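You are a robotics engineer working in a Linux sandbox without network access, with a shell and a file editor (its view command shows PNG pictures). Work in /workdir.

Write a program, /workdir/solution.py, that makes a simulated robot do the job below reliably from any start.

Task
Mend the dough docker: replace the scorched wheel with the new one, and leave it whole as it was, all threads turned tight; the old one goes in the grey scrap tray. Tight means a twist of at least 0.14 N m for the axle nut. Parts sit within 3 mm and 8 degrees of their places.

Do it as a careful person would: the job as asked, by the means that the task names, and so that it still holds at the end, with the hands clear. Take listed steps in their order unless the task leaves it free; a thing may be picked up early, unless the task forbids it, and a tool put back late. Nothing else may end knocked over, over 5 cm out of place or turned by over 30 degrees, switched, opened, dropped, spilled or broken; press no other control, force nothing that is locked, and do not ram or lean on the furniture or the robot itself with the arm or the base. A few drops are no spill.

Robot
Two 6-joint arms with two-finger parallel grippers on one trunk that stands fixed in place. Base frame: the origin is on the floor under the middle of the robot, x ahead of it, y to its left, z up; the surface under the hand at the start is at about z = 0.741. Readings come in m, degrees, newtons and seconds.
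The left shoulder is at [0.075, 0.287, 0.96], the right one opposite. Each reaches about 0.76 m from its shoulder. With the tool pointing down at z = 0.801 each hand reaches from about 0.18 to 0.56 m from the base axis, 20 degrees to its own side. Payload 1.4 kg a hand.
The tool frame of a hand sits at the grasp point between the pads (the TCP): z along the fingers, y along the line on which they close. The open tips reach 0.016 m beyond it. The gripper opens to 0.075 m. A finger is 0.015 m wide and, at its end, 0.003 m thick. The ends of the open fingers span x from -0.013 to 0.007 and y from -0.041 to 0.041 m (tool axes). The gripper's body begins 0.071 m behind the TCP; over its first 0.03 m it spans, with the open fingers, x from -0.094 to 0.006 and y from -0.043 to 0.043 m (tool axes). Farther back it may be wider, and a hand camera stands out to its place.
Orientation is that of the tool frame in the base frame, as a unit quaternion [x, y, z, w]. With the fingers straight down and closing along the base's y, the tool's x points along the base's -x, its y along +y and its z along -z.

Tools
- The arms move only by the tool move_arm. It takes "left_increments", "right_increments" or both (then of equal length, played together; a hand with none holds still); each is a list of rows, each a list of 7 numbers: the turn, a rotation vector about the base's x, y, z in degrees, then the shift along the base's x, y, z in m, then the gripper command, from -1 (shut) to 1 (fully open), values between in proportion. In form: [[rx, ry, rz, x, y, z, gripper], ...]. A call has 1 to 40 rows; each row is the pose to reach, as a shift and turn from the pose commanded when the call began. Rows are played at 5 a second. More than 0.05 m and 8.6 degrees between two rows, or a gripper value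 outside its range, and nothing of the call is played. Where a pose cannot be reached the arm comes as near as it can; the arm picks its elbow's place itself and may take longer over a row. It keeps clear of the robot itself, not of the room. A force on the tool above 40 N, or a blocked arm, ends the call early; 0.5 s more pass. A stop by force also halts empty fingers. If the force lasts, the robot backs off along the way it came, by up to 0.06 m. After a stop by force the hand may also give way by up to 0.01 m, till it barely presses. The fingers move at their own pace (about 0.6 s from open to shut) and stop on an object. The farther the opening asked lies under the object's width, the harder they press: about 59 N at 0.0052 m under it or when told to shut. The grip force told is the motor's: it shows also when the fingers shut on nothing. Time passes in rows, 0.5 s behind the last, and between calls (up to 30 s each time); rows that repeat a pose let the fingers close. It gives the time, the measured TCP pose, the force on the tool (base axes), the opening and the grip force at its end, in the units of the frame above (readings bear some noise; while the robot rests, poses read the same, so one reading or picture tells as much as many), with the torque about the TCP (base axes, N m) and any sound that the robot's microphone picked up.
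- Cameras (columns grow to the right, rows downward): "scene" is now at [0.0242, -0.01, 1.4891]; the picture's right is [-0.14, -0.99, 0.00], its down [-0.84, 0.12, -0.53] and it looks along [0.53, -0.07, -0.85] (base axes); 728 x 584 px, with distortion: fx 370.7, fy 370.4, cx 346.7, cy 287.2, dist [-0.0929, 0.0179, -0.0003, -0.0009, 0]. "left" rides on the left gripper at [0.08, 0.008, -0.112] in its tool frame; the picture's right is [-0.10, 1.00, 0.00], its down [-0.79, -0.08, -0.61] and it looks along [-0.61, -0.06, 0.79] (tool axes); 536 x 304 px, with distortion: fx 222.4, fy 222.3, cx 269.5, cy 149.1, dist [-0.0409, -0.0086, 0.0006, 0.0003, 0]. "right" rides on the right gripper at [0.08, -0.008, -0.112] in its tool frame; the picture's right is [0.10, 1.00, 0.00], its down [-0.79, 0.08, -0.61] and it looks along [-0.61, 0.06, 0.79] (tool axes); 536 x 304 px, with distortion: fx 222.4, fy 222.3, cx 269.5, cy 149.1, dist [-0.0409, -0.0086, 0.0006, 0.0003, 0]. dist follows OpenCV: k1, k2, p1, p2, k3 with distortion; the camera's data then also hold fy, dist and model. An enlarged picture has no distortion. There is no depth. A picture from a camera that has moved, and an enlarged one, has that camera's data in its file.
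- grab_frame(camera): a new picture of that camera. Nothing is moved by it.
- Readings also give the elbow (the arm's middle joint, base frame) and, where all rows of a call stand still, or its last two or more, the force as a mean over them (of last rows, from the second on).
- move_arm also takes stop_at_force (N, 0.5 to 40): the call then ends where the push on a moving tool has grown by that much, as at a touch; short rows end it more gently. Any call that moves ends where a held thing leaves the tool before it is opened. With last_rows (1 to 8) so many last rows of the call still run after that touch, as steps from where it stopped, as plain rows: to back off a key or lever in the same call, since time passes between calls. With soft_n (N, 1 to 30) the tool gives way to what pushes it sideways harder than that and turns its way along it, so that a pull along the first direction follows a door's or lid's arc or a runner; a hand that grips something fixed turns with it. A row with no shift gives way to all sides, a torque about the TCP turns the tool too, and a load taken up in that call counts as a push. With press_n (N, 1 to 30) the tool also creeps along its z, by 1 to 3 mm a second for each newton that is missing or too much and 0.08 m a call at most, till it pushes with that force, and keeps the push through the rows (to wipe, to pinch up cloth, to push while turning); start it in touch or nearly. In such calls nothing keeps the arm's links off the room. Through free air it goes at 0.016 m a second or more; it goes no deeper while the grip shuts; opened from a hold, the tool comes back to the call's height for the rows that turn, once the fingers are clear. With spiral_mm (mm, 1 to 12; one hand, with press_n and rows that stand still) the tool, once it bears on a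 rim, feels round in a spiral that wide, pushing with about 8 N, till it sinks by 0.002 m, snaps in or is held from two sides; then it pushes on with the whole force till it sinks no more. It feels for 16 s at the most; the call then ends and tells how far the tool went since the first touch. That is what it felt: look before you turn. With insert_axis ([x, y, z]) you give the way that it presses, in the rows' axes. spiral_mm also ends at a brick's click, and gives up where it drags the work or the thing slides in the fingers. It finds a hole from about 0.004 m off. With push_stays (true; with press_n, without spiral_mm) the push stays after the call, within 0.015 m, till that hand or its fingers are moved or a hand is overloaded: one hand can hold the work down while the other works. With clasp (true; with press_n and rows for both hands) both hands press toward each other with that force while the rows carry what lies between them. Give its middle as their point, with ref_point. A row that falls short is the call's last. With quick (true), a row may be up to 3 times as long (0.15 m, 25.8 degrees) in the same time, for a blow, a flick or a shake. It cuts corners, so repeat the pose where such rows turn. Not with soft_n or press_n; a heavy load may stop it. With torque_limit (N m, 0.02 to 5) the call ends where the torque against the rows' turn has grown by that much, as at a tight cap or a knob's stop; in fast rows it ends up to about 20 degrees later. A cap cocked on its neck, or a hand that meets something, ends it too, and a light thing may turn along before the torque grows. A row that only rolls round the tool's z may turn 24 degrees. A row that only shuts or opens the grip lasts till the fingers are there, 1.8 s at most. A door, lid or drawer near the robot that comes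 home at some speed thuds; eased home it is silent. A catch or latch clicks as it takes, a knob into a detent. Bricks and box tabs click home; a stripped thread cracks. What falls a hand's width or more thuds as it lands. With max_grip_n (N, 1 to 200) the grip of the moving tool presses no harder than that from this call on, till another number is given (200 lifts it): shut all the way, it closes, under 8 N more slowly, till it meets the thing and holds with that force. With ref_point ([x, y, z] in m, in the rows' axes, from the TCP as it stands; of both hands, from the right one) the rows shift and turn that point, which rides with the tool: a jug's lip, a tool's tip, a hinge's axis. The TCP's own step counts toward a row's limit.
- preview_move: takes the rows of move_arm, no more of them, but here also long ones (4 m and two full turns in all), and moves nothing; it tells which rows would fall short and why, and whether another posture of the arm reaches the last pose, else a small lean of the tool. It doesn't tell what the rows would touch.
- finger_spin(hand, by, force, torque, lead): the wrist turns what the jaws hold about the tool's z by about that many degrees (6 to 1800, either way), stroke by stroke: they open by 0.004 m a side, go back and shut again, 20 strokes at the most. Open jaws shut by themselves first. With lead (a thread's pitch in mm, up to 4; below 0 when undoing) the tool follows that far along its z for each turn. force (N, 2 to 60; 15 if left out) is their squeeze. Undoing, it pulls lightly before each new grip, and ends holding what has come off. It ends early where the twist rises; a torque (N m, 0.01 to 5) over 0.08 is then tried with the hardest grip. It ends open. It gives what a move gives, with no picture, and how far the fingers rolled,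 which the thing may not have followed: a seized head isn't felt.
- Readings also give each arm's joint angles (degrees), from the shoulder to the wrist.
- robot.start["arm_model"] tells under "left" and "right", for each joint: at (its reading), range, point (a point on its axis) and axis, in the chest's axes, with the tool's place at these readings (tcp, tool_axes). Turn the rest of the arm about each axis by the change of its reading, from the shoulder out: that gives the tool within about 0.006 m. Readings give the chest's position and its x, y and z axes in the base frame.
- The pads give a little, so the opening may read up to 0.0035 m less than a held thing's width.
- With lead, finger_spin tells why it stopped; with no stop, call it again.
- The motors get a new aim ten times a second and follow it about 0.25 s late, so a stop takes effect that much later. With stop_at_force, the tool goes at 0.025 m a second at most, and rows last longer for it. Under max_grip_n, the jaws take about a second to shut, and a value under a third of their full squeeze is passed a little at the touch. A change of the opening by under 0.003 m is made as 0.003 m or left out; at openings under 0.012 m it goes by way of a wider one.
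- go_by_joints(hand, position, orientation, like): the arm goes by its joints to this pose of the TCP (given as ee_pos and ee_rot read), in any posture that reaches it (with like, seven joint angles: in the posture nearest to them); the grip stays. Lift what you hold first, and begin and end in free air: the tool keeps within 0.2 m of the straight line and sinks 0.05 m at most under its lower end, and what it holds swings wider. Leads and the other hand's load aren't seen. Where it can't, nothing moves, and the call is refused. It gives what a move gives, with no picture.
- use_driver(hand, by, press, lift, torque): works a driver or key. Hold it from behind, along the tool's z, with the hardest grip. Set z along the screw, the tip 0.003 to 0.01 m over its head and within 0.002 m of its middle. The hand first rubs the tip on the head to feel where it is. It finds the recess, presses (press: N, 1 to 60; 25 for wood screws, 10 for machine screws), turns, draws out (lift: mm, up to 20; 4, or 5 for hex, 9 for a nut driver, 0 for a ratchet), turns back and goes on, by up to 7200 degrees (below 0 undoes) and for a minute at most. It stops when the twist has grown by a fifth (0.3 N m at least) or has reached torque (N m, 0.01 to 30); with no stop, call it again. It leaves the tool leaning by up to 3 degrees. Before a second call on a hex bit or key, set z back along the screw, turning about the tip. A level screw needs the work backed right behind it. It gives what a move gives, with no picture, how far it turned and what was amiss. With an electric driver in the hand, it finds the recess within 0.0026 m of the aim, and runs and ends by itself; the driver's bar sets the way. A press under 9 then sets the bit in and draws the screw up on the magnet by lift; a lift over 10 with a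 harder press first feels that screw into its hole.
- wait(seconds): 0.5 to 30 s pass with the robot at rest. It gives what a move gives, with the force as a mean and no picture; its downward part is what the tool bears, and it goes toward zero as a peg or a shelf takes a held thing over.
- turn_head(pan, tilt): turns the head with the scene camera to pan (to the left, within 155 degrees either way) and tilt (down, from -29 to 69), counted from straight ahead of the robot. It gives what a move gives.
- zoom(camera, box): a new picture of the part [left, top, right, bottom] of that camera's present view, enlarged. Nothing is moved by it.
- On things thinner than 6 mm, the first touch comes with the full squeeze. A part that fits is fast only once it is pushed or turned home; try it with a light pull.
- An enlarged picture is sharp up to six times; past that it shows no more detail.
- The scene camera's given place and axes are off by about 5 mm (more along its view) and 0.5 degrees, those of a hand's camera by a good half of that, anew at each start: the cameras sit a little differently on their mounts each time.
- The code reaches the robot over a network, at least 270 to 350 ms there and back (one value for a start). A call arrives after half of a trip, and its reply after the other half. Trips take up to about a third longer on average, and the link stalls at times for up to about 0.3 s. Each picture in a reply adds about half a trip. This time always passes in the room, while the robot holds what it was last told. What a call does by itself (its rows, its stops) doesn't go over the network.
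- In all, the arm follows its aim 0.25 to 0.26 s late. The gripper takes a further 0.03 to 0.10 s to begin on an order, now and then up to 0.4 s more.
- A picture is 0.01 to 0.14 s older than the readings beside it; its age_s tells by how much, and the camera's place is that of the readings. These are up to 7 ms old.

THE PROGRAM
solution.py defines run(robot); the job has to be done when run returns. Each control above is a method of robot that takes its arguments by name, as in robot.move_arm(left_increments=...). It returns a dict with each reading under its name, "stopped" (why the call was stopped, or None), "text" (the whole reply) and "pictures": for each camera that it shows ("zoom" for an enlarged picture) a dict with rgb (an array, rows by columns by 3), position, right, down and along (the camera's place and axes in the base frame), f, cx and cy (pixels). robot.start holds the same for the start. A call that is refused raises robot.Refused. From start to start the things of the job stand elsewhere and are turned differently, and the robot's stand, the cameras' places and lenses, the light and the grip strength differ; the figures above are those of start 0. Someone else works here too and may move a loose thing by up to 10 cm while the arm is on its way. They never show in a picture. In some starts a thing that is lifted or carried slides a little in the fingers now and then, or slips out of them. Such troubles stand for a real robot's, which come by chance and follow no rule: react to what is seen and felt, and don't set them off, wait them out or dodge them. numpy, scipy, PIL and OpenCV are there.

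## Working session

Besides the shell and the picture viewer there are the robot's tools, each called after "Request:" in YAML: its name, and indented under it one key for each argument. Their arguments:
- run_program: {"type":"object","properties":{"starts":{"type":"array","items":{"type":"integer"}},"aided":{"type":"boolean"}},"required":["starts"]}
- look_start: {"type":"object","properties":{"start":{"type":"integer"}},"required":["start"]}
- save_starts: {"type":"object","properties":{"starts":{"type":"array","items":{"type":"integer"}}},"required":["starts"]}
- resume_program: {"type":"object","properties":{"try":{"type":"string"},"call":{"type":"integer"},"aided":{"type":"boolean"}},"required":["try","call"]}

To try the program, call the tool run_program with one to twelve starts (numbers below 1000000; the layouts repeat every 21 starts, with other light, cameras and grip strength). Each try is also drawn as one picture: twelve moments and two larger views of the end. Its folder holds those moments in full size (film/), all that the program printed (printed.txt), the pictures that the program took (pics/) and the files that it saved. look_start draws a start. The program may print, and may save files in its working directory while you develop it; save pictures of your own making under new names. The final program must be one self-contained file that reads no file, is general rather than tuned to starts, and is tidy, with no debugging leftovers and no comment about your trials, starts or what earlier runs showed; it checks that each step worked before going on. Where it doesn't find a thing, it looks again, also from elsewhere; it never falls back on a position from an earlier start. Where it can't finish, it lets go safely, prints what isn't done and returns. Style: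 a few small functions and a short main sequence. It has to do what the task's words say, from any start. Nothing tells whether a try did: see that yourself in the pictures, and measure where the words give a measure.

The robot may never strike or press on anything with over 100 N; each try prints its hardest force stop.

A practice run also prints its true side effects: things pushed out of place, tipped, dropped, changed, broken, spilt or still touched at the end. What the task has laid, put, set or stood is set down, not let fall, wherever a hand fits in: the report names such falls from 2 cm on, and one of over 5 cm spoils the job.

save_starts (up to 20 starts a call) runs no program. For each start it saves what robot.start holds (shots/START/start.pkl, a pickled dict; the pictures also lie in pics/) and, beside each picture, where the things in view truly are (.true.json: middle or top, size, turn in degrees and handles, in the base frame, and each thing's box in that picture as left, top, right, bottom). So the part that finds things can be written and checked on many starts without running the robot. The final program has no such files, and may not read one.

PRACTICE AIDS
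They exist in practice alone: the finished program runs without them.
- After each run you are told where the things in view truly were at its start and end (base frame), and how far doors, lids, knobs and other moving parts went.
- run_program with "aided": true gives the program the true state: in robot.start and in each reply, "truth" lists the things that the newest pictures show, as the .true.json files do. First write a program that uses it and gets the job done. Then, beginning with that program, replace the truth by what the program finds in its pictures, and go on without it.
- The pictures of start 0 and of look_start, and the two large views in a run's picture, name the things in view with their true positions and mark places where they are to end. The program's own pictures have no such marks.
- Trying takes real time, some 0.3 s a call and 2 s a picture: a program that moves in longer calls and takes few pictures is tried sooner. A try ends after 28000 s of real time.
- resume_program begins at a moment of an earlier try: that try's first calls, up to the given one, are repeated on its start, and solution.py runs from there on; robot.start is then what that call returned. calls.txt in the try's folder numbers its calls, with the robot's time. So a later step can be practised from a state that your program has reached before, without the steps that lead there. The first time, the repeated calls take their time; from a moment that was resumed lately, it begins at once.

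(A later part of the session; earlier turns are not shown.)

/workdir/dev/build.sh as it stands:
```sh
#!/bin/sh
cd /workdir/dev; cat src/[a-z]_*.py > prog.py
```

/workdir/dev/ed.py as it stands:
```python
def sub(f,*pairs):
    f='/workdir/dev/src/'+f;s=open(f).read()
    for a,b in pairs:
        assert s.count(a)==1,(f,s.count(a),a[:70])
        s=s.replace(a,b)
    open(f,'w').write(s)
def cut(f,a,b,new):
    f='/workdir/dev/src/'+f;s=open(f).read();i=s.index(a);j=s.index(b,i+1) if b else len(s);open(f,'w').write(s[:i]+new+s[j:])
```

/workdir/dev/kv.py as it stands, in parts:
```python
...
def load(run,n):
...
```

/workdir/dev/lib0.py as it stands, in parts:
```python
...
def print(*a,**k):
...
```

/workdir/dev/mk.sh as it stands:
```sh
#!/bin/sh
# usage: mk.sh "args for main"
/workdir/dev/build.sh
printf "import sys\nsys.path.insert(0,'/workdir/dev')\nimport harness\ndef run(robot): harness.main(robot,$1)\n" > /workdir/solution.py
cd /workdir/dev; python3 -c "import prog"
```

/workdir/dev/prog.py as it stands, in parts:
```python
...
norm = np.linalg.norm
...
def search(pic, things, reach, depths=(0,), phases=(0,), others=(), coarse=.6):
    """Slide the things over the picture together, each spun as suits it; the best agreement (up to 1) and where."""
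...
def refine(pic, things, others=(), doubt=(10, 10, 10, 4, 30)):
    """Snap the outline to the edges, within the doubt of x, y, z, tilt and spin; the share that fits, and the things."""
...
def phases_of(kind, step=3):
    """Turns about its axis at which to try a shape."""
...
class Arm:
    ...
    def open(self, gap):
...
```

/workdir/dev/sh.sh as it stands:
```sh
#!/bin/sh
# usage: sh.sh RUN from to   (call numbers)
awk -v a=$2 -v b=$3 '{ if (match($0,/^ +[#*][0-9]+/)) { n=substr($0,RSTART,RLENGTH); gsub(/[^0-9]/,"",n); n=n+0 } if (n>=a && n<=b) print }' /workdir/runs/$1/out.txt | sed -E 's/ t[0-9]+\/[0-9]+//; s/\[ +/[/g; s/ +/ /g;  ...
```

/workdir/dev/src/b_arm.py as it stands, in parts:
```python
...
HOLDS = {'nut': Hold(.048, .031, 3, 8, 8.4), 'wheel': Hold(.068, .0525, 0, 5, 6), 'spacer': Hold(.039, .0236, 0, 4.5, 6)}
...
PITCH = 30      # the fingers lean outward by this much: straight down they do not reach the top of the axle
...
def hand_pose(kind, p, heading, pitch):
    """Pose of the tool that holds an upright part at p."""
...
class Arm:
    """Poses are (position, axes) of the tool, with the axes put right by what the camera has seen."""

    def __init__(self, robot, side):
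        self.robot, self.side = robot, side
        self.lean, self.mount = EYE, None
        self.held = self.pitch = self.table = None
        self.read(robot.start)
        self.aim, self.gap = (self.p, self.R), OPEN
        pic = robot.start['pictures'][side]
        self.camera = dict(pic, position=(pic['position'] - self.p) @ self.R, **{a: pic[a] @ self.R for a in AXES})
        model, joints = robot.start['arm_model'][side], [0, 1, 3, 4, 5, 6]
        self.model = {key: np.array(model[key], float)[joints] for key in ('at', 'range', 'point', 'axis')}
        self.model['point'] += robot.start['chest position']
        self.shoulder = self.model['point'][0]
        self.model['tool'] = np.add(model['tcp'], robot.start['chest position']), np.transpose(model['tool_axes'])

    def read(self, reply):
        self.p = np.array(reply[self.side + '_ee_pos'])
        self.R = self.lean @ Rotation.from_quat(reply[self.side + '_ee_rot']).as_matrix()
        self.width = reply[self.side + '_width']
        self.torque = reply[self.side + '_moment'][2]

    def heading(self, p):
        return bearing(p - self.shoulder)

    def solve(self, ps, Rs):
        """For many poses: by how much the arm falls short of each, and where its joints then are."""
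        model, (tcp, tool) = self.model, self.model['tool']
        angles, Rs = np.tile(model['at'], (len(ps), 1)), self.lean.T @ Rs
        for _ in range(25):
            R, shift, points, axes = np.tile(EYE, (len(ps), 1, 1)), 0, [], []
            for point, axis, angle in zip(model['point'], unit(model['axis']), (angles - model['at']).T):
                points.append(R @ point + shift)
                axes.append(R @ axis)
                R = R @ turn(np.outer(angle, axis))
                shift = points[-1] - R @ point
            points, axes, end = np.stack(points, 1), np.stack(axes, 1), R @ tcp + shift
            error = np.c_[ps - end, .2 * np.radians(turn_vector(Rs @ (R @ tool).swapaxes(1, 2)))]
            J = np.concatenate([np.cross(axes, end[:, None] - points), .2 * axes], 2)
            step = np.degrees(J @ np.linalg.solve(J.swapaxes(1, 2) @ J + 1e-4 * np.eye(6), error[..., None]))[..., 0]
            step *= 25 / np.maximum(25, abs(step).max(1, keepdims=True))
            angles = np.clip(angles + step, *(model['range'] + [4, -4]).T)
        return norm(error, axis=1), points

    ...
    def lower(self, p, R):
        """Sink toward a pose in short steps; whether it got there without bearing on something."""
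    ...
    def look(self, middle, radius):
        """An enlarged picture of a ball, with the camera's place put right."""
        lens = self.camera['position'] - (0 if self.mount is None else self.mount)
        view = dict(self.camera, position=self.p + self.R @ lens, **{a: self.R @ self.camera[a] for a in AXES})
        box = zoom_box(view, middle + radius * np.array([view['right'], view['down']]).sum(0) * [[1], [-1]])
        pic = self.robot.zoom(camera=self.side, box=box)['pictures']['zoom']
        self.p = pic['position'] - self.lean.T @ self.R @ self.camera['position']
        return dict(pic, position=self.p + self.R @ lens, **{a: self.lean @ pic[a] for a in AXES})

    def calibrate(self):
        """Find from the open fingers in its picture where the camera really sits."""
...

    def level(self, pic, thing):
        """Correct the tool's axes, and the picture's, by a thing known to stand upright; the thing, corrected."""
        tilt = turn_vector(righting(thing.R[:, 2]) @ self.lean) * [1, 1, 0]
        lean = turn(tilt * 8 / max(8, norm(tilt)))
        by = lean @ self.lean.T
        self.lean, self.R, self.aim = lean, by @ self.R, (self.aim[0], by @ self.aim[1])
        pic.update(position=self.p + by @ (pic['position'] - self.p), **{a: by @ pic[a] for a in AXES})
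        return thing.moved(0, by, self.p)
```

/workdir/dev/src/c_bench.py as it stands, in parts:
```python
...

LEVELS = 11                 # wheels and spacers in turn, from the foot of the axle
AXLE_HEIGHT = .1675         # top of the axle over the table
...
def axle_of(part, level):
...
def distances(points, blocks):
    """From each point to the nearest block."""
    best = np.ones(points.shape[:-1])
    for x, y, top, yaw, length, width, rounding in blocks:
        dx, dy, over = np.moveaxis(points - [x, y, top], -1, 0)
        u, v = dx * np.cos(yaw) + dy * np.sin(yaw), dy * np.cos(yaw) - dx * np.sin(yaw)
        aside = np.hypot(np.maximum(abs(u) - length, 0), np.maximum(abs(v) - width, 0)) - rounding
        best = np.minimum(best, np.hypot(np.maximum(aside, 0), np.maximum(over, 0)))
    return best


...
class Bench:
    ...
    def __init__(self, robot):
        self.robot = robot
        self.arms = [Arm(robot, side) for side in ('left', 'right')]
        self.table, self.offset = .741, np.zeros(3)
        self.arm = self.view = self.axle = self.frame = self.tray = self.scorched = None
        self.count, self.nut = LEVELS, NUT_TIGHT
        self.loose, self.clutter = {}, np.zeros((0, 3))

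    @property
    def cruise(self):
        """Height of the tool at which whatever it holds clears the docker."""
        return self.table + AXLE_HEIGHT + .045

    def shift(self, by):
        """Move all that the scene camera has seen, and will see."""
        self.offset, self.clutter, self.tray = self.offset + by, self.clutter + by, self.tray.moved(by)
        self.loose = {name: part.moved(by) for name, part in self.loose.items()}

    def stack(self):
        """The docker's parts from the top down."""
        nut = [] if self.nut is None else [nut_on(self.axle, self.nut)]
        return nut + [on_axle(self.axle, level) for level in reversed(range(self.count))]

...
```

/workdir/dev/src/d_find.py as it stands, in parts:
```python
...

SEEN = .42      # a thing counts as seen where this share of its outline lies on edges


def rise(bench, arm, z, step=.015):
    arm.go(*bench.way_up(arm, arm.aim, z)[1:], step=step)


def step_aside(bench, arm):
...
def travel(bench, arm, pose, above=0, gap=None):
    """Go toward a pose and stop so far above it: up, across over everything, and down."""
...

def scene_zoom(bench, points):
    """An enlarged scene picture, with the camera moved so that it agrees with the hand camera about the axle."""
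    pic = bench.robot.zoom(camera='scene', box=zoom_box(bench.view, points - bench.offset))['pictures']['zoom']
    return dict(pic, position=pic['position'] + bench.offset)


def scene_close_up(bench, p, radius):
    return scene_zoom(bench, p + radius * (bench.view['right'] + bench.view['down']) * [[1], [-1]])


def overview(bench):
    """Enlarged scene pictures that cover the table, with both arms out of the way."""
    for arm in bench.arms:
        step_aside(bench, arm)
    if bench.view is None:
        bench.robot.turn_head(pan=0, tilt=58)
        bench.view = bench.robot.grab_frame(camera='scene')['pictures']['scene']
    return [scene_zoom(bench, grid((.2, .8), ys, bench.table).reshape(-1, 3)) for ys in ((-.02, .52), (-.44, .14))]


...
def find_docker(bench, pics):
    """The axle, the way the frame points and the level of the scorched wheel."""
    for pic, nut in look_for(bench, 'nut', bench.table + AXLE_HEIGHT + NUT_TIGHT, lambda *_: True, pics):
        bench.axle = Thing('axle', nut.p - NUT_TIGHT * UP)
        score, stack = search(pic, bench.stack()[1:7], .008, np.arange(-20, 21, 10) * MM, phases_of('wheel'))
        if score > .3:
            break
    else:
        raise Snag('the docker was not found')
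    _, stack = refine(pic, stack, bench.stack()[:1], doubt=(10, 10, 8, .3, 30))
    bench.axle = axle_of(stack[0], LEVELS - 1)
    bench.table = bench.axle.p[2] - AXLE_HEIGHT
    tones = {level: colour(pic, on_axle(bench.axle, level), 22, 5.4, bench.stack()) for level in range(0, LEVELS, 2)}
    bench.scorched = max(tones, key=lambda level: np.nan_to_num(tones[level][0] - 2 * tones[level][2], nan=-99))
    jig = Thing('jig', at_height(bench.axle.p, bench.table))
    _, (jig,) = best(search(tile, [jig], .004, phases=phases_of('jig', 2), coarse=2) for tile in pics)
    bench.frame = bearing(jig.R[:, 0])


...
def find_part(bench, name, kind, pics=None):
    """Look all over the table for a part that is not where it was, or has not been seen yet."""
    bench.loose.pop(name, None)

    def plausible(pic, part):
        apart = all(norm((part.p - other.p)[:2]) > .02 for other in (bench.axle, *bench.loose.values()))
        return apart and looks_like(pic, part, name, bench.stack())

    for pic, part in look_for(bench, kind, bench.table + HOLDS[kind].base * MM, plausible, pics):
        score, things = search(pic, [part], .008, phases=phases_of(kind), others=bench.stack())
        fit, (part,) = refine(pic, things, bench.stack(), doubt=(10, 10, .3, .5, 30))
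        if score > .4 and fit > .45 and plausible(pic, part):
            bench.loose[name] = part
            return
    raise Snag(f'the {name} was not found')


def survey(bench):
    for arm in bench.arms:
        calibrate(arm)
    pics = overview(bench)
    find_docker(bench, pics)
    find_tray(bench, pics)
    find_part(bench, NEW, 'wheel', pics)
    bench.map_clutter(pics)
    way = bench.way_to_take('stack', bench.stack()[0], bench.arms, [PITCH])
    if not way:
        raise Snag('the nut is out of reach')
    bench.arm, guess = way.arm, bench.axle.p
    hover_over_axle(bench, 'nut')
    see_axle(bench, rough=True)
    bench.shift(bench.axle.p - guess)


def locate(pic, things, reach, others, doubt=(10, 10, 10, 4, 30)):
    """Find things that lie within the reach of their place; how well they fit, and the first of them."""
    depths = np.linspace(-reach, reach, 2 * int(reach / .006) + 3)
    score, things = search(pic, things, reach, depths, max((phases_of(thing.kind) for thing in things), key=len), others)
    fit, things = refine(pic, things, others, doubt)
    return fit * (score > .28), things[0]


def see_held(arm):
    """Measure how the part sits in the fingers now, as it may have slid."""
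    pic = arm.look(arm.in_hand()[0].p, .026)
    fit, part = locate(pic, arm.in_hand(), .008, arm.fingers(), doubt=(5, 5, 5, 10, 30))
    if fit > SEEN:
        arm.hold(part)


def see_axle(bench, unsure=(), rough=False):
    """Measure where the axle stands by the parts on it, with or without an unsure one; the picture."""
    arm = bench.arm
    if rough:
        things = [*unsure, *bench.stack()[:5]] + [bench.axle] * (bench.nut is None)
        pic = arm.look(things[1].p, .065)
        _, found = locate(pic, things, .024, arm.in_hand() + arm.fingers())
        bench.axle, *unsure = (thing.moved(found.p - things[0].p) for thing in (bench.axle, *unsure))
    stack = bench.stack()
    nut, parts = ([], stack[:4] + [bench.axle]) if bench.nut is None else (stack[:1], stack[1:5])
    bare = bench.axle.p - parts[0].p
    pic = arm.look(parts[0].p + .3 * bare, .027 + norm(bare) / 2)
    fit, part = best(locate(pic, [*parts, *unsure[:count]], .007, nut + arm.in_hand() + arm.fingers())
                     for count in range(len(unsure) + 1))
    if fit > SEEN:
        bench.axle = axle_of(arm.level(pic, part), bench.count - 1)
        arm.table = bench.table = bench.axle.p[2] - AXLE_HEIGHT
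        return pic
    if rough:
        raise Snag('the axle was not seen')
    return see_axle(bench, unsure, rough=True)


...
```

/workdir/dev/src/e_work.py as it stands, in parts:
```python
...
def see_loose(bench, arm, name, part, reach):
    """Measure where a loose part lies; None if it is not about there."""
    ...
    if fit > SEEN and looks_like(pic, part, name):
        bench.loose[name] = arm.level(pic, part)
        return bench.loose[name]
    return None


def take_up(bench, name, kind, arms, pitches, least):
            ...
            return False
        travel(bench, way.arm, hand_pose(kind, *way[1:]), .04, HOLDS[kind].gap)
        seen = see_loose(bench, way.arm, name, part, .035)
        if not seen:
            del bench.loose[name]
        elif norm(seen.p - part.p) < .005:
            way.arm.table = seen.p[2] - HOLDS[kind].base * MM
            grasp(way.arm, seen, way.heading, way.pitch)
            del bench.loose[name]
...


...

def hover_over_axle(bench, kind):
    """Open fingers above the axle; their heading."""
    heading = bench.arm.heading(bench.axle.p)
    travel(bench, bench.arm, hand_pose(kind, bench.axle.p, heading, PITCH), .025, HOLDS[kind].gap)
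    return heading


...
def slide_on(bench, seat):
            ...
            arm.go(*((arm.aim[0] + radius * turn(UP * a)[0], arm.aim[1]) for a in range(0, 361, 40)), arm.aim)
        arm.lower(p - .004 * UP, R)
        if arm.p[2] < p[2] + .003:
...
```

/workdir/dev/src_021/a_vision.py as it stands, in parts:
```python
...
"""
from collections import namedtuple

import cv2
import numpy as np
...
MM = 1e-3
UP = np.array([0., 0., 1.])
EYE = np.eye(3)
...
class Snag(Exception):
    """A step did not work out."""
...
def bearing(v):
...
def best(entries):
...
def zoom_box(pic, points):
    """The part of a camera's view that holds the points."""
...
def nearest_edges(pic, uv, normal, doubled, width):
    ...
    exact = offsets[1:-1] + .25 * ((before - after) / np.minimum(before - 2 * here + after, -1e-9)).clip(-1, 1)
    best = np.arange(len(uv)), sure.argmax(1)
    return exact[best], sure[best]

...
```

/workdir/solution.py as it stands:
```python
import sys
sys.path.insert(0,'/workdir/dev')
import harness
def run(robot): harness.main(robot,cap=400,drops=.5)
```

```bash
cd /workdir/dev; cat > t17.py <<'E'
import glob,os,re,sys,numpy as np,collections
D=collections.defaultdict(list)
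for r in sorted(sum((glob.glob(f'/workdir/runs/{a}_*') for a in sys.argv[1:]),[])):
    for l in open(r+'/out.txt'):
        m=re.match(r'\s+\*(\d+) (\w+) (\w+) score (\S+) fit (\S+) p \[([^]]*)\]',l)
        if m:D[m[2],m[3]].append((float(m[5]),float(m[4]),r.split('start')[1]+':'+m[1]))
for k,v in sorted(D.items()):
    v.sort();f=np.array([x[0] for x in v])
    print(k,len(v),'p5 %.2f med %.2f'%(np.percentile(f,5),np.median(f)),' '.join('%.2f/%.2f@%s'%x for x in v[:6]))
E
python3 t17.py 021 025
```

```text
('calibrate', 'finger') 43 p5 0.75 med 0.90 0.59/0.75@22:4 0.68/0.92@22:6 0.74/0.92@36:2 0.80/0.90@24:4 0.80/0.93@30:2 0.82/0.89@14:4
('find_docker', 'wheel') 21 p5 0.59 med 0.64 0.59/0.41@21:11 0.59/0.42@21:27 0.61/0.48@37:12 0.62/0.41@24:11 0.62/0.41@7:12 0.62/0.43@34:11
('find_part', 'nut') 100 p5 0.23 med 0.35 0.18/0.24@5:611 0.18/0.31@29:564 0.19/0.34@5:612 0.20/0.24@5:610 0.22/0.40@14:657 0.23/0.22@32:674
('find_part', 'spacer') 18 p5 0.24 med 0.62 0.21/0.42@28:368 0.25/0.41@28:412 0.27/0.42@28:397 0.30/0.42@28:354 0.30/0.44@28:382 0.34/0.36@28:398
('find_part', 'wheel') 89 p5 0.20 med 0.61 0.00/0.25@22:235 0.00/0.31@22:255 0.18/0.22@22:237 0.20/0.23@22:247 0.20/0.24@22:493 0.21/0.24@22:256
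('find_tray', 'tray') 46 p5 0.32 med 0.50 0.31/0.93@30:683 0.32/0.91@28:13 0.32/0.94@30:13 0.33/0.94@32:272 0.38/0.92@22:14 0.38/0.93@6:13
('lift_over', 'nut') 269 p5 0.52 med 0.73 0.38/0.56@19:685 0.42/0.54@17:683 0.43/0.55@32:666 0.44/0.53@32:612 0.44/0.62@32:614 0.46/0.62@32:666
('lift_over', 'spacer') 72 p5 0.74 med 0.87 0.71/0.79@30:230 0.72/0.82@5:238 0.72/0.83@33:224 0.74/0.87@10:174 0.74/0.89@30:479 0.76/0.83@6:218
('lift_over', 'wheel') 108 p5 0.66 med 0.73 0.64/0.50@14:195 0.65/0.53@14:513 0.65/0.60@33:381 0.65/0.60@5:385 0.66/0.47@14:347 0.66/0.56@8:287
('see_axle', 'nut') 22 p5 0.48 med 0.65 0.29/0.43@5:602 0.48/0.43@30:18 0.52/0.38@21:33 0.52/0.46@24:17 0.53/0.45@34:17 0.55/0.41@21:17
('see_axle', 'spacer') 349 p5 0.36 med 0.61 0.23/0.24@19:365 0.29/0.28@37:346 0.31/0.25@22:416 0.32/0.26@33:249 0.32/0.27@14:347 0.32/0.32@7:262
('see_axle', 'wheel') 576 p5 0.35 med 0.65 0.00/0.21@5:624 0.00/0.23@5:620 0.12/0.29@5:623 0.23/0.18@19:688 0.24/0.21@19:695 0.25/0.15@19:691
('see_held', 'nut') 35 p5 0.37 med 0.75 0.00/0.00@5:589 0.00/0.07@5:584 0.53/0.51@29:604 0.54/0.55@29:607 0.57/0.50@32:566 0.62/0.69@5:573
('see_held', 'spacer') 68 p5 0.81 med 0.87 0.80/0.76@19:245 0.80/0.76@19:504 0.80/0.78@5:496 0.81/0.74@33:398 0.81/0.76@33:506 0.81/0.77@8:272
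('see_held', 'wheel') 122 p5 0.75 med 0.79 0.73/0.56@10:298 0.73/0.66@37:481 0.75/0.55@37:477 0.75/0.61@29:501 0.75/0.63@5:532 0.75/0.65@7:269
('see_loose', 'nut') 49 p5 0.24 med 0.75 0.05/0.11@32:724 0.22/0.30@32:632 0.23/0.23@32:544 0.25/0.28@32:708 0.25/0.31@32:694 0.26/0.39@29:538
('see_loose', 'spacer') 77 p5 0.84 med 0.90 0.34/0.23@17:348 0.36/0.39@24:351 0.82/0.95@30:442 0.83/0.94@30:355 0.84/0.90@5:390 0.84/0.93@22:306
('see_loose', 'wheel') 145 p5 0.58 med 0.73 0.15/0.13@29:312 0.21/0.15@22:467 0.27/0.16@39:345 0.44/0.52@19:351 0.55/0.40@28:282 0.57/0.46@22:344
('see_tray', 'tray') 39 p5 0.40 med 0.54 0.30/0.77@14:257 0.35/0.84@8:305 0.40/0.79@19:276 0.40/0.83@14:282 0.42/0.78@14:271 0.43/0.85@14:260
```

```bash
cd /workdir/dev; cat > t15.py <<'E'
from kv import *
import glob,os
cnt=0
for r in sorted(glob.glob('/workdir/runs/02[15]_*')):
    run=os.path.basename(r)
    for f in sorted(glob.glob(r+'/kept/*.pkl')):
        d=pickle.load(open(f,'rb'))
        if not any(t['who'] in('see_loose','see_axle','see_held') and t['fit']<.6 for t in d['notes']):continue
        p=load(run,d['n']);res=[]
        for t in p['notes']:
            if t['who'] not in('see_loose','see_axle','see_held'):continue
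            f2=t['fit'];dd=0
            if t['fit']<.6:
                p.update(t['cam']);things=t['end'];cnt+=1
                score,things=search(p,things,.005,np.linspace(-.005,.005,3),max((phases_of(x.kind) for x in things),key=len),t['others'])
                f2,things=refine(p,things,t['others']);dd=norm(things[0].p-t['end'][0].p)*1e3
            res.append((t['fit'],f2,dd,t['who'][4:],t['end'][0].kind))
        if any(b>a+.06 and b>.42 for a,b,*_ in res):print(run,d['n'],' | '.join('%.2f>%.2f d%.1f %s %s'%x for x in res),flush=True)
print(cnt)
E
python3 t15.py
```

```text
021_start19 233 0.50>0.59 d0.2 axle wheel | 0.69>0.69 d0.0 axle wheel
021_start19 258 0.36>0.45 d3.7 axle spacer | 0.61>0.61 d0.0 axle spacer
021_start19 351 0.44>0.72 d2.9 loose wheel
021_start19 365 0.23>0.51 d5.5 axle spacer
021_start5 602 0.29>0.50 d10.4 axle nut
021_start5 622 0.26>0.69 d3.3 axle wheel
021_start5 623 0.12>0.44 d7.6 axle wheel
021_start5 626 0.53>0.60 d5.5 axle wheel
021_start7 262 0.32>0.31 d0.1 axle spacer | 0.53>0.68 d0.3 axle spacer
025_start21 18 0.38>0.69 d2.0 axle wheel
025_start32 752 0.30>0.47 d4.2 loose nut
025_start34 507 0.59>0.66 d0.1 axle spacer
370
```

```bash
cd /workdir/dev; ./sh.sh 021_start19 348 372 170; python3 kv.py 021_start19 351 365 258:1
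```

```text
 #348 r step_aside p [271.8 -482.0 998.3] lag [-1.8 2.0 1.7] h-40 F [-2.8 1.9 -2.2] Mz 0.06 w 68.1 
 #349 l travel p [376.4 -11.5 961.3] lag [-1.0 -3.0 2.5] h-44 F [-2.4 2.3 -2.1] Mz -0.03 w 68.4 
 #350 l travel p [377.0 -13.8 806.2] lag [-1.6 -0.7 1.0] h-45 F [-1.2 1.2 1.4] Mz 0.01 w 68.4 
 *351 see_loose wheel score 0.52 fit 0.44 p [380.6 -48.3 756.3] tilt [-0.9 0.9] yaw 19
 looks new wheel True face [183.5 163.5 156.0] rel 0.25 0.31 0.28
 lean [2.1 6.4 0.0] p [379.8 -47.6 755.7]
 way way_to_take wheel ('left', '[379.8 -47.6 755.7]', 'swing 0', 30, '[25.0 30.0]')
 #353 l rise p [375.7 -11.8 956.0] lag [-0.2 -2.7 7.8] h-45 F [0.0 0.0 -0.6] Mz 0.00 w 68.4 
 #354 l travel p [372.9 -40.1 959.8] lag [1.9 -2.0 4.0] h-47 F [-2.1 2.4 -0.7] Mz -0.03 w 68.4 
 #355 l travel p [373.6 -42.6 806.7] lag [1.2 0.5 0.9] h-47 F [0.4 -0.4 0.3] Mz -0.04 w 68.4 
 *356 see_loose wheel score 0.65 fit 0.75 p [378.3 -46.7 758.1] tilt [1.5 -0.2] yaw 40
 looks new wheel True face [178.5 158.5 148.0] rel 0.25 0.32 0.27
 lean [1.9 4.9 0.0] p [379.6 -46.9 758.2]
 #357 l settle p [373.4 -39.2 773.9] lag [1.1 -2.2 2.2] h-47 F [-0.7 1.2 1.2] Mz 0.04 w 68.4 
 #358 l lower p [374.3 -41.3 771.0] lag [1.4 -2.3 1.2] h-48 F [0.1 -0.1 0.3] Mz 0.01 w 68.4 
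 #359 l shut p [375.2 -43.0 771.0] lag [0.5 -0.6 1.2] h-47 F [-0.1 -0.5 -0.2] Mz 0.03 w 52.9 
 #360 l rise p [373.6 -40.1 790.4] lag [2.1 -3.5 7.8] h-47 F [-0.3 0.1 -1.7] Mz 0.02 w 52.9 
 #361 l rise p [376.5 -44.4 957.0] lag [-0.8 0.8 6.8] h-47 F [0.4 -0.3 -0.8] Mz -0.04 w 52.9 
 #362 l travel p [435.4 246.4 958.0] lag [1.5 -1.1 5.8] h-8 F [-0.4 -0.1 -0.5] Mz 0.05 w 52.9 
 #363 l travel p [436.2 246.9 949.4] lag [0.7 -1.6 2.2] h-9 F [2.2 -0.8 1.8] Mz 0.02 w 52.9 
 *364 see_held wheel score 0.60 fit 0.80 p [442.3 245.6 935.8] tilt [0.3 -0.5] yaw 81
 *365 see_axle spacer score 0.24 fit 0.23 p [443.6 250.6 835.7] tilt [0.5 0.4] yaw 148
 *366 see_axle spacer score 0.51 fit 0.60 p [443.9 255.3 838.4] tilt [-0.3 -3.3] yaw 124
 *367 see_axle spacer score 0.44 fit 0.63 p [444.0 255.3 838.2] tilt [-0.2 -3.4] yaw 130
 lean [-1.5 5.1 0.0] p [443.6 248.7 837.9]
 #368 l settle p [436.9 248.8 949.0] lag [1.2 -0.2 1.9] h-8 F [-1.1 -0.4 -0.1] Mz -0.03 w 52.9 
 #369 l settle p [438.4 249.5 949.2] lag [0.3 0.5 1.7] h-9 F [-2.3 0.5 -1.2] Mz 0.04 w 52.9 
 *370 see_held wheel score 0.64 fit 0.82 p [444.6 249.4 936.0] tilt [-0.3 -0.1] yaw 80
 *371 see_axle spacer score 0.60 fit 0.62 p [443.0 248.3 838.4] tilt [0.0 0.0] yaw 151
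 lean [-1.5 5.1 -0.0] p [443.1 248.3 838.4]
 #372 l lower p [436.6 250.0 944.9] lag [0.6 -1.2 2.0] h-8 F [1.0 0.2 1.1] Mz 0.00 w 52.9 
```

View /tmp/m.png

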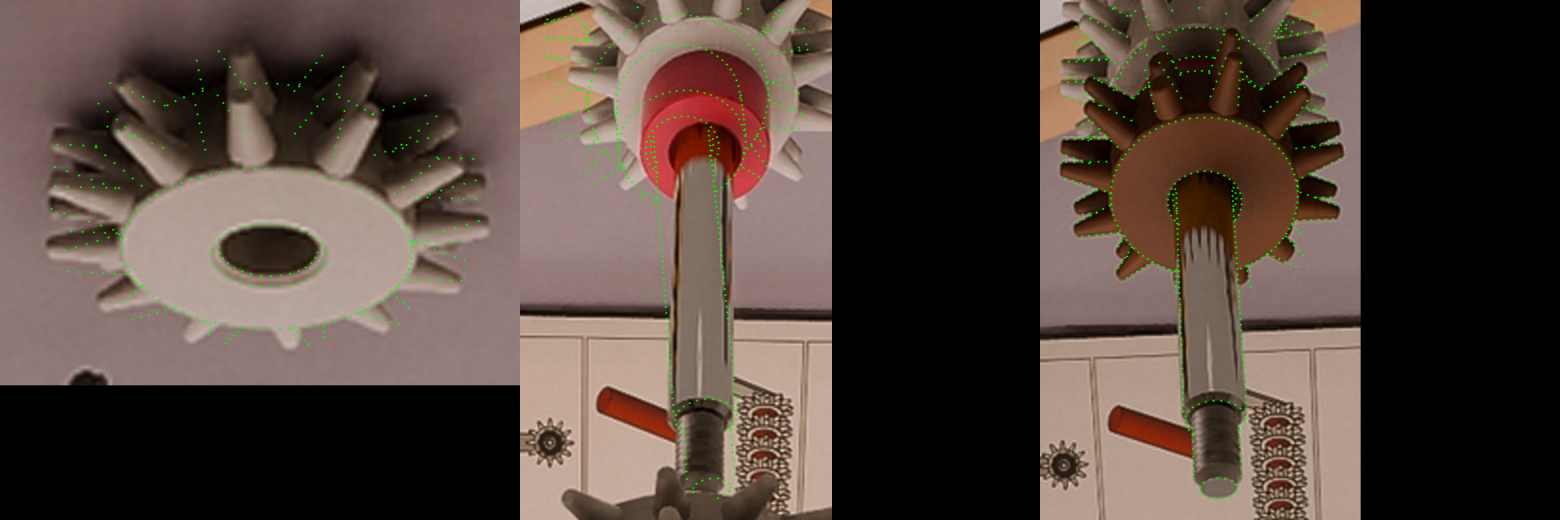

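```bash
cd /workdir/dev; cp -r src src_025; cat > /tmp/e.py <<'E'
import sys;sys.path.insert(0,'/workdir/dev')
from ed import *
sub('a_vision.py',("from collections import namedtuple\n","from collections import namedtuple\nfrom itertools import cycle\n"),
 ("""    best = np.arange(len(uv)), sure.argmax(1)
    return exact[best], sure[best]""","""    surest = np.arange(len(uv)), sure.argmax(1)
    return exact[surest], sure[surest]"""))
sub('b_arm.py',
 ('''"""Poses are (position, axes) of the tool, with the axes put right by what the camera has seen."""''',
  '''"""Poses are (position, axes) of the tool: its readings, put right by what the camera has seen."""'''),
 ("self.lean, self.mount = EYE, None","self.lean, self.offset, self.mount = EYE, np.zeros(3), None"),
 ("self.p = np.array(reply[self.side + '_ee_pos'])","self.p = self.offset + reply[self.side + '_ee_pos']"),
 ("R, shift, points, axes = np.tile(EYE, (len(ps), 1, 1)), 0, [], []","R, shift, points, axes = np.tile(EYE, (len(ps), 1, 1)), self.offset, [], []"),
 ("self.p = pic['position'] - self.lean.T","self.p = self.offset + pic['position'] - self.lean.T"),
 ("        return bearing(p - self.shoulder)\n","        return bearing(p - self.offset - self.shoulder)\n"),
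 ('''    def level(self, pic, thing):''','''    def shift(self, by):
        """Correct the tool's position."""
        self.offset, self.p, self.aim = self.offset + by, self.p + by, (self.aim[0] + by, self.aim[1])

    def level(self, pic, thing):'''))
sub('c_bench.py',
 ("        self.table, self.offset = .741, np.zeros(3)\n","        self.pans = cycle((0, 15, -15))\n"),
 ('''    @property
    def cruise(self):''','''    @property
    def table(self):
        return self.axle.p[2] - AXLE_HEIGHT if self.axle else TABLE

    @property
    def cruise(self):'''),
 ("LEVELS = 11  ","TABLE = .741                # its rough height\nLEVELS = 11  "),
 ("    best = np.ones(points.shape[:-1])","    least = np.ones(points.shape[:-1])"),
 ("""        best = np.minimum(best, np.hypot(np.maximum(aside, 0), np.maximum(over, 0)))
    return best""","""        least = np.minimum(least, np.hypot(np.maximum(aside, 0), np.maximum(over, 0)))
    return least"""))
cut('c_bench.py',"    def shift(self, by):","    def stack(self):","")
cut('d_find.py',"SEEN = .42","\n\n\ndef rise","SEEN, WELL_SEEN = .5, .58       # shares of a thing's outline that lie on edges")
cut('d_find.py',"def scene_zoom","def scene_close_up",'''def scene_zoom(bench, points):
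    return bench.robot.zoom(camera='scene', box=zoom_box(bench.view, points))['pictures']['zoom']


''')
sub('d_find.py',
 ("""    if bench.view is None:
        bench.robot.turn_head(pan=0, tilt=58)
        bench.view = bench.robot.grab_frame(camera='scene')['pictures']['scene']
""",""),
 ("""def survey(bench):
    for arm in bench.arms:
        calibrate(arm)
""",'''def survey(bench):
    """Find all that the job needs, choose the arm to work at the axle and make it agree with the scene camera."""
    for arm in bench.arms:
        calibrate(arm)
    bench.robot.turn_head(pan=next(bench.pans), tilt=58)
    bench.view = bench.robot.grab_frame(camera='scene')['pictures']['scene']
'''),
 ("""    bench.arm, guess = way.arm, bench.axle.p
    hover_over_axle(bench, 'nut')
    see_axle(bench, rough=True)
    bench.shift(bench.axle.p - guess)
""","""    bench.arm, axle = way.arm, bench.axle
    hover_over_axle(bench, 'nut', .05)
    see_axle(bench, reach=.04)
    bench.arm.shift(axle.p - bench.axle.p)
    bench.axle = axle
"""),
 ("""    depths = np.linspace(-reach, reach, 2 * int(reach / .006) + 3)
    score, things = search(pic, things, reach, depths, max((phases_of(thing.kind) for thing in things), key=len), others)
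    fit, things = refine(pic, things, others, doubt)
    return fit * (score > .28), things[0]
""","""    phases, fits = max((phases_of(thing.kind) for thing in things), key=len), []
    for span in (reach, .005):
        score, things = search(pic, things, span, np.linspace(-span, span, 2 * int(span / .006) + 3), phases, others)
        fit, things = refine(pic, things, others, doubt)
        fits.append((fit * (score > .28), things[0]))
        if fit > WELL_SEEN or score < .28:
            break
    return best(fits)
"""),
 ("def see_axle(bench, unsure=(), rough=False):","def see_axle(bench, unsure=(), reach=0):"),
 ("""    if rough:
        things =""","""    if reach:
        things ="""),
 ("pic = arm.look(things[1].p, .065)","pic = arm.look(things[1].p, .04 + reach)"),
 ("locate(pic, things, .024, arm","locate(pic, things, reach, arm"),
 ("""    if fit > SEEN:
        bench.axle = axle_of(arm.level(pic, part), bench.count - 1)
        arm.table = bench.table = bench.axle.p[2] - AXLE_HEIGHT
        return pic
    if rough:
        raise Snag('the axle was not seen')
    return see_axle(bench, unsure, rough=True)
""","""    if fit > (SEEN if reach else WELL_SEEN):
        bench.axle = axle_of(arm.level(pic, part), bench.count - 1)
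        arm.table = bench.table
        return pic
    if not reach:
        return see_axle(bench, unsure, .02)
    bench.axle = before
    raise Snag('the axle was not seen')
"""),
 ("""with or without an unsure one; the picture.\"\"\"
    arm = bench.arm
""","""with or without an unsure one; the picture.\"\"\"
    arm, before = bench.arm, bench.axle
"""),
 ("    bench.table = bench.axle.p[2] - AXLE_HEIGHT\n    tones","    tones"),
 ("if score > .4 and fit > .45 and plausible(pic, part):","if score > (.45 if kind == 'wheel' else .6) and fit > SEEN and plausible(pic, part):"))
sub('e_work.py',
 ("""        bench.loose[name] = arm.level(pic, part)
        return bench.loose[name]
""","""        bench.loose[name] = part = arm.level(pic, part)
        arm.table = part.p[2] - HOLDS[part.kind].base * MM
        return part
"""),
 ("""        travel(bench, way.arm, hand_pose(kind, *way[1:]), .04, HOLDS[kind].gap)
        seen = see_loose(bench, way.arm, name, part, .035)
""","""        close = way.arm.table is not None
        travel(bench, way.arm, hand_pose(kind, *way[1:]), .04 if close else .07, HOLDS[kind].gap)
        seen = see_loose(bench, way.arm, name, part, .035 if close else .045)
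"""),
 ("""        elif norm(seen.p - part.p) < .005:
            way.arm.table = seen.p[2] - HOLDS[kind].base * MM
""","""        elif close and norm(seen.p - part.p) < .005:
"""),
 ("def hover_over_axle(bench, kind):","def hover_over_axle(bench, kind, above=.025):"),
 ("heading, PITCH), .025, HOLDS[kind].gap)","heading, PITCH), above, HOLDS[kind].gap)"),
 ("arm.lower(p - .004 * UP, R)","arm.lower(p - MM * UP, R)"))
E
python3 /tmp/e.py && ./mk.sh "until=0"; grep -n "bench.table\b *=\|bench.offset\|rough" src/*.py; grep -n "arm.table" src/*.py; cat t9.py | head -50
```

```text
src/a_vision.py:4:Things are found by fitting their outlines to the edges in pictures: roughly with the scene
src/b_arm.py:84:        """Go straight through the poses; whether the arm got to the last."""
src/c_bench.py:5:TABLE = .741                # its rough height
src/c_bench.py:64:def roughness(pic, points):
src/c_bench.py:122:        cells = cells[np.max([roughness(pic, cells) for pic in pics], 0) > 1]
src/e_work.py:76:        taken = roughness(arm.look(way.p, .05), patch) > 1.5
src/d_find.py:204:        arm.table = bench.table
src/d_find.py:221:    arm.table, bench.tray = tray.p[2], Thing('tray', at_height(tray.p, bench.table), turn(UP * bearing(tray.R[:, 0])))
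src/e_work.py:27:        arm.table = part.p[2] - HOLDS[part.kind].base * MM
src/e_work.py:41:        close = way.arm.table is not None
src/e_work.py:57:    p, R = hand_pose(arm.held.kind, way.p + (arm.table - bench.table) * UP, way.heading, way.pitch)
src/e_work.py:75:        patch = at_height(way.p, 0) + grid(*[np.linspace(-.03, .03, 13)] * 2, arm.table)
from tb import *
def show(B,w,kind,gap,but):
    if not w:return '-'
    pose=hand_pose(kind,*w[1:]);w.arm.width=gap;path=B.way_up(w.arm,pose,B.cruise)
    fine=[(a+t*(b-a),pose[1]) for (a,_),(b,_) in zip(path,path[1:]) for t in np.linspace(0,1,10)]
    return f"{w.arm.side[0]} sw{w.heading-w.arm.heading(w.p):.0f} p{w.pitch} room {B.room(w.arm,[pose],gap,but)[0][0]*1e3:.0f} path {B.room(w.arm,fine,gap,but)[0].min()*1e3:.0f} short {w.arm.solve(*map(np.array,zip(*fine)))[0].max()*1e3:.0f} {(path[-1][0]-pose[0])[:2]*1e3}"
for n in map(int,sys.argv[1:]) if sys.argv[1:] else range(20):
    B=true_bench(n);t0=time.time()
    w=B.way_to_take(NEW,B.loose[NEW],B.arms[:1],[30]) or B.way_to_take(NEW,B.loose[NEW],B.arms,PITCHES,CRAMPED)
    B.arms[0].held=Thing('wheel',UP);B.arms[0].pitch=30;a=B.way_into_tray()
    print(n,'wheel',show(B,w,'wheel',.068,NEW),'| tray',show(B,a,'wheel',.06,None),a and (a.p-B.tray.p)*1e3,'%.0fs'%(time.time()-t0),flush=True)
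```

```bash
cd /workdir/dev; python3 - <<'E'
from ed import *
sub('e_work.py',("arm.lower(p - MM * UP, R)","arm.lower(p, R)"))
E
./mk.sh "cap=400"; cat ../solution.py
```

```text
import sys
sys.path.insert(0,'/workdir/dev')
import harness
def run(robot): harness.main(robot,cap=400)
```

Request:
run_program:
  starts: [21,19]
  aided: true

```text
start 21: the program ran to its end; ended at 1267 s after 685 calls; force stops 0; side effects: none; picture: runs/026_start21/film.png
truly, at the start (base frame, m): spiked wheel middle [0.496, 0.028, 0.767], turned -92.0 degrees; spiked wheel middle [0.496, 0.028, 0.791], turned -92.0 degrees; spiked wheel middle [0.496, 0.028, 0.814], turned -92.0 degrees; new wheel middle [0.469, 0.225, 0.747], turned 34.0 degrees; spiked wheel middle [0.496, 0.028, 0.862], turned -92.0 degrees; spiked wheel middle [0.496, 0.028, 0.886], turned -92.0 degrees; axle nut middle [0.496, 0.028, 0.905], turned -106.0 degrees; scorched wheel middle [0.496, 0.028, 0.838], turned -92.0 degrees; grey scrap tray top [0.378, -0.296, 0.745], turned -96.0 degrees; docker frame middle [0.493, -0.063, 0.831], turned -92.0 degrees; scrap tray middle [0.378, -0.296, 0.756], turned -96.0 degrees
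truly, at the end (base frame, m): spiked wheel middle [0.496, 0.028, 0.767], turned -92.0 degrees; spiked wheel middle [0.496, 0.028, 0.791], turned -92.0 degrees; spiked wheel middle [0.496, 0.028, 0.814], turned -92.0 degrees; new wheel middle [0.496, 0.029, 0.838], turned 11.0 degrees; spiked wheel middle [0.496, 0.029, 0.862], turned -68.0 degrees; spiked wheel middle [0.496, 0.029, 0.886], turned -89.0 degrees; axle nut middle [0.496, 0.028, 0.904], turned 61.0 degrees; scorched wheel middle [0.381, -0.3, 0.751], turned -162.0 degrees; grey scrap tray top [0.38, -0.299, 0.745], turned -96.0 degrees; scrap tray middle [0.38, -0.299, 0.756], turned -96.0 degrees
The docker is mended.

start 19: the program ran to its end; ended at 1311 s after 710 calls; force stops 0; side effects: none; picture: runs/026_start19/film.png
truly, at the start (base frame, m): spiked wheel middle [0.442, 0.251, 0.768], turned -82.0 degrees; spacer middle [0.442, 0.251, 0.78], turned -82.0 degrees; spiked wheel middle [0.442, 0.251, 0.792], turned -82.0 degrees; spacer middle [0.442, 0.251, 0.804], turned -82.0 degrees; spiked wheel middle [0.442, 0.251, 0.816], turned -82.0 degrees; spacer middle [0.442, 0.251, 0.828], turned -82.0 degrees; new wheel middle [0.263, 0.268, 0.748], turned 133.0 degrees; spacer middle [0.442, 0.251, 0.851], turned -82.0 degrees; spiked wheel middle [0.442, 0.251, 0.863], turned -82.0 degrees; spacer middle [0.442, 0.251, 0.875], turned -82.0 degrees; spiked wheel middle [0.442, 0.251, 0.887], turned -82.0 degrees; axle nut middle [0.442, 0.251, 0.905], turned 20.0 degrees; scorched wheel middle [0.442, 0.251, 0.839], turned -82.0 degrees; grey scrap tray top [0.561, -0.075, 0.746], turned -79.0 degrees; scrap tray middle [0.561, -0.075, 0.757], turned -79.0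 degrees; docker frame middle [0.454, 0.161, 0.832], turned -82.0 degrees
truly, at the end (base frame, m): spiked wheel middle [0.442, 0.251, 0.768], turned -83.0 degrees; spiked wheel middle [0.442, 0.251, 0.792], turned -83.0 degrees; spiked wheel middle [0.442, 0.251, 0.816], turned -83.0 degrees; new wheel middle [0.442, 0.251, 0.84], turned -169.0 degrees; spiked wheel middle [0.442, 0.251, 0.863], turned -80.0 degrees; spiked wheel middle [0.442, 0.251, 0.887], turned -82.0 degrees; axle nut middle [0.442, 0.251, 0.905], turned 172.0 degrees; scorched wheel middle [0.561, -0.081, 0.752], turned -118.0 degrees; grey scrap tray top [0.562, -0.075, 0.746], turned -80.0 degrees; docker frame middle [0.454, 0.161, 0.832], turned -83.0 degrees
The docker is mended.
```

```bash
cd /workdir/dev; python3 ev.py 026; ./sh.sh 026_start21 14 24 150; grep -n "SIDE" ../runs/026_start21/out.txt ../runs/026_start19/out.txt; grep -n "see_tray" ../runs/026_start21/out.txt
```

```text
026_start19 end call 710 t1284 real 3542s cpu 132s 
  [4]#222 SLIP wheel -> spiked wheel 406 429 748 y-50 t0
026_start21 end call 685 t1241 real 3308s cpu 126s 
 #15 l travel p [497.7 37.2 966.5] lag [-1.0 -1.7 -2.1] h-31 F [-6.5 4.2 -1.3] Mz -0.04 w 48.1 
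 *16 see_axle nut score 0.44 fit 0.61 p [497.9 10.6 917.3] tilt [-4.6 1.6] yaw 37
 *17 see_axle wheel score 0.40 fit 0.73 p [500.0 9.3 898.8] tilt [-5.1 2.5] yaw 57
 lean [2.5 5.1 0.0] p [494.0 12.3 897.7]
== 1 take_nut_off () call 17 t46 real 58s cpu 31s
 #18 l rise p [505.9 56.9 949.3] lag [-1.6 -1.2 -1.8] h-31 F [-1.4 2.0 -1.1] Mz 0.05 w 48.1 
 #19 l travel p [497.3 35.9 943.3] lag [-0.5 -0.2 4.2] h-33 F [4.7 -3.3 0.7] Mz -0.01 w 48.1 
 #20 l travel p [496.7 35.8 935.4] lag [0.1 -0.1 4.0] h-34 F [2.0 -1.1 0.3] Mz 0.00 w 48.1 
 *21 see_axle wheel score 0.50 fit 0.75 p [501.6 32.2 881.9] tilt [0.2 0.2] yaw 27
 lean [2.7 4.8 0.0] p [501.8 32.4 881.9]
 *21 lift_over nut score 0.82 fit 0.75 p [501.8 32.4 900.6] tilt [0.1 -0.1] yaw 37
 lift 1.1
 #22 l travel p [496.8 36.2 935.4] lag [0.3 -0.7 5.8] h-34 F [0.0 0.4 -1.2] Mz 0.00 w 48.1 
 #23 l settle p [497.1 36.3 916.9] lag [-0.0 -0.8 1.5] h-34 F [2.5 -1.3 0.9] Mz -0.05 w 48.1 
 #24 l lower p [496.4 36.0 911.8] lag [0.7 -1.2 2.6] h-34 F [-1.2 2.0 -0.5] Mz -0.03 w 48.1 
../runs/026_start21/out.txt:399:      SIDE scrap tray 0.380 -0.299 0.756 y-96 t0
341:  *259 see_tray tray score 0.71 fit 0.51 p [ 369.2 -303.4  748.1] tilt [-0.2 -0.1] yaw 87
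390:  *298 see_tray tray score 0.84 fit 0.49 p [ 379.2 -297.8  739.9] tilt [ 0.2 -1.2] yaw 88
```

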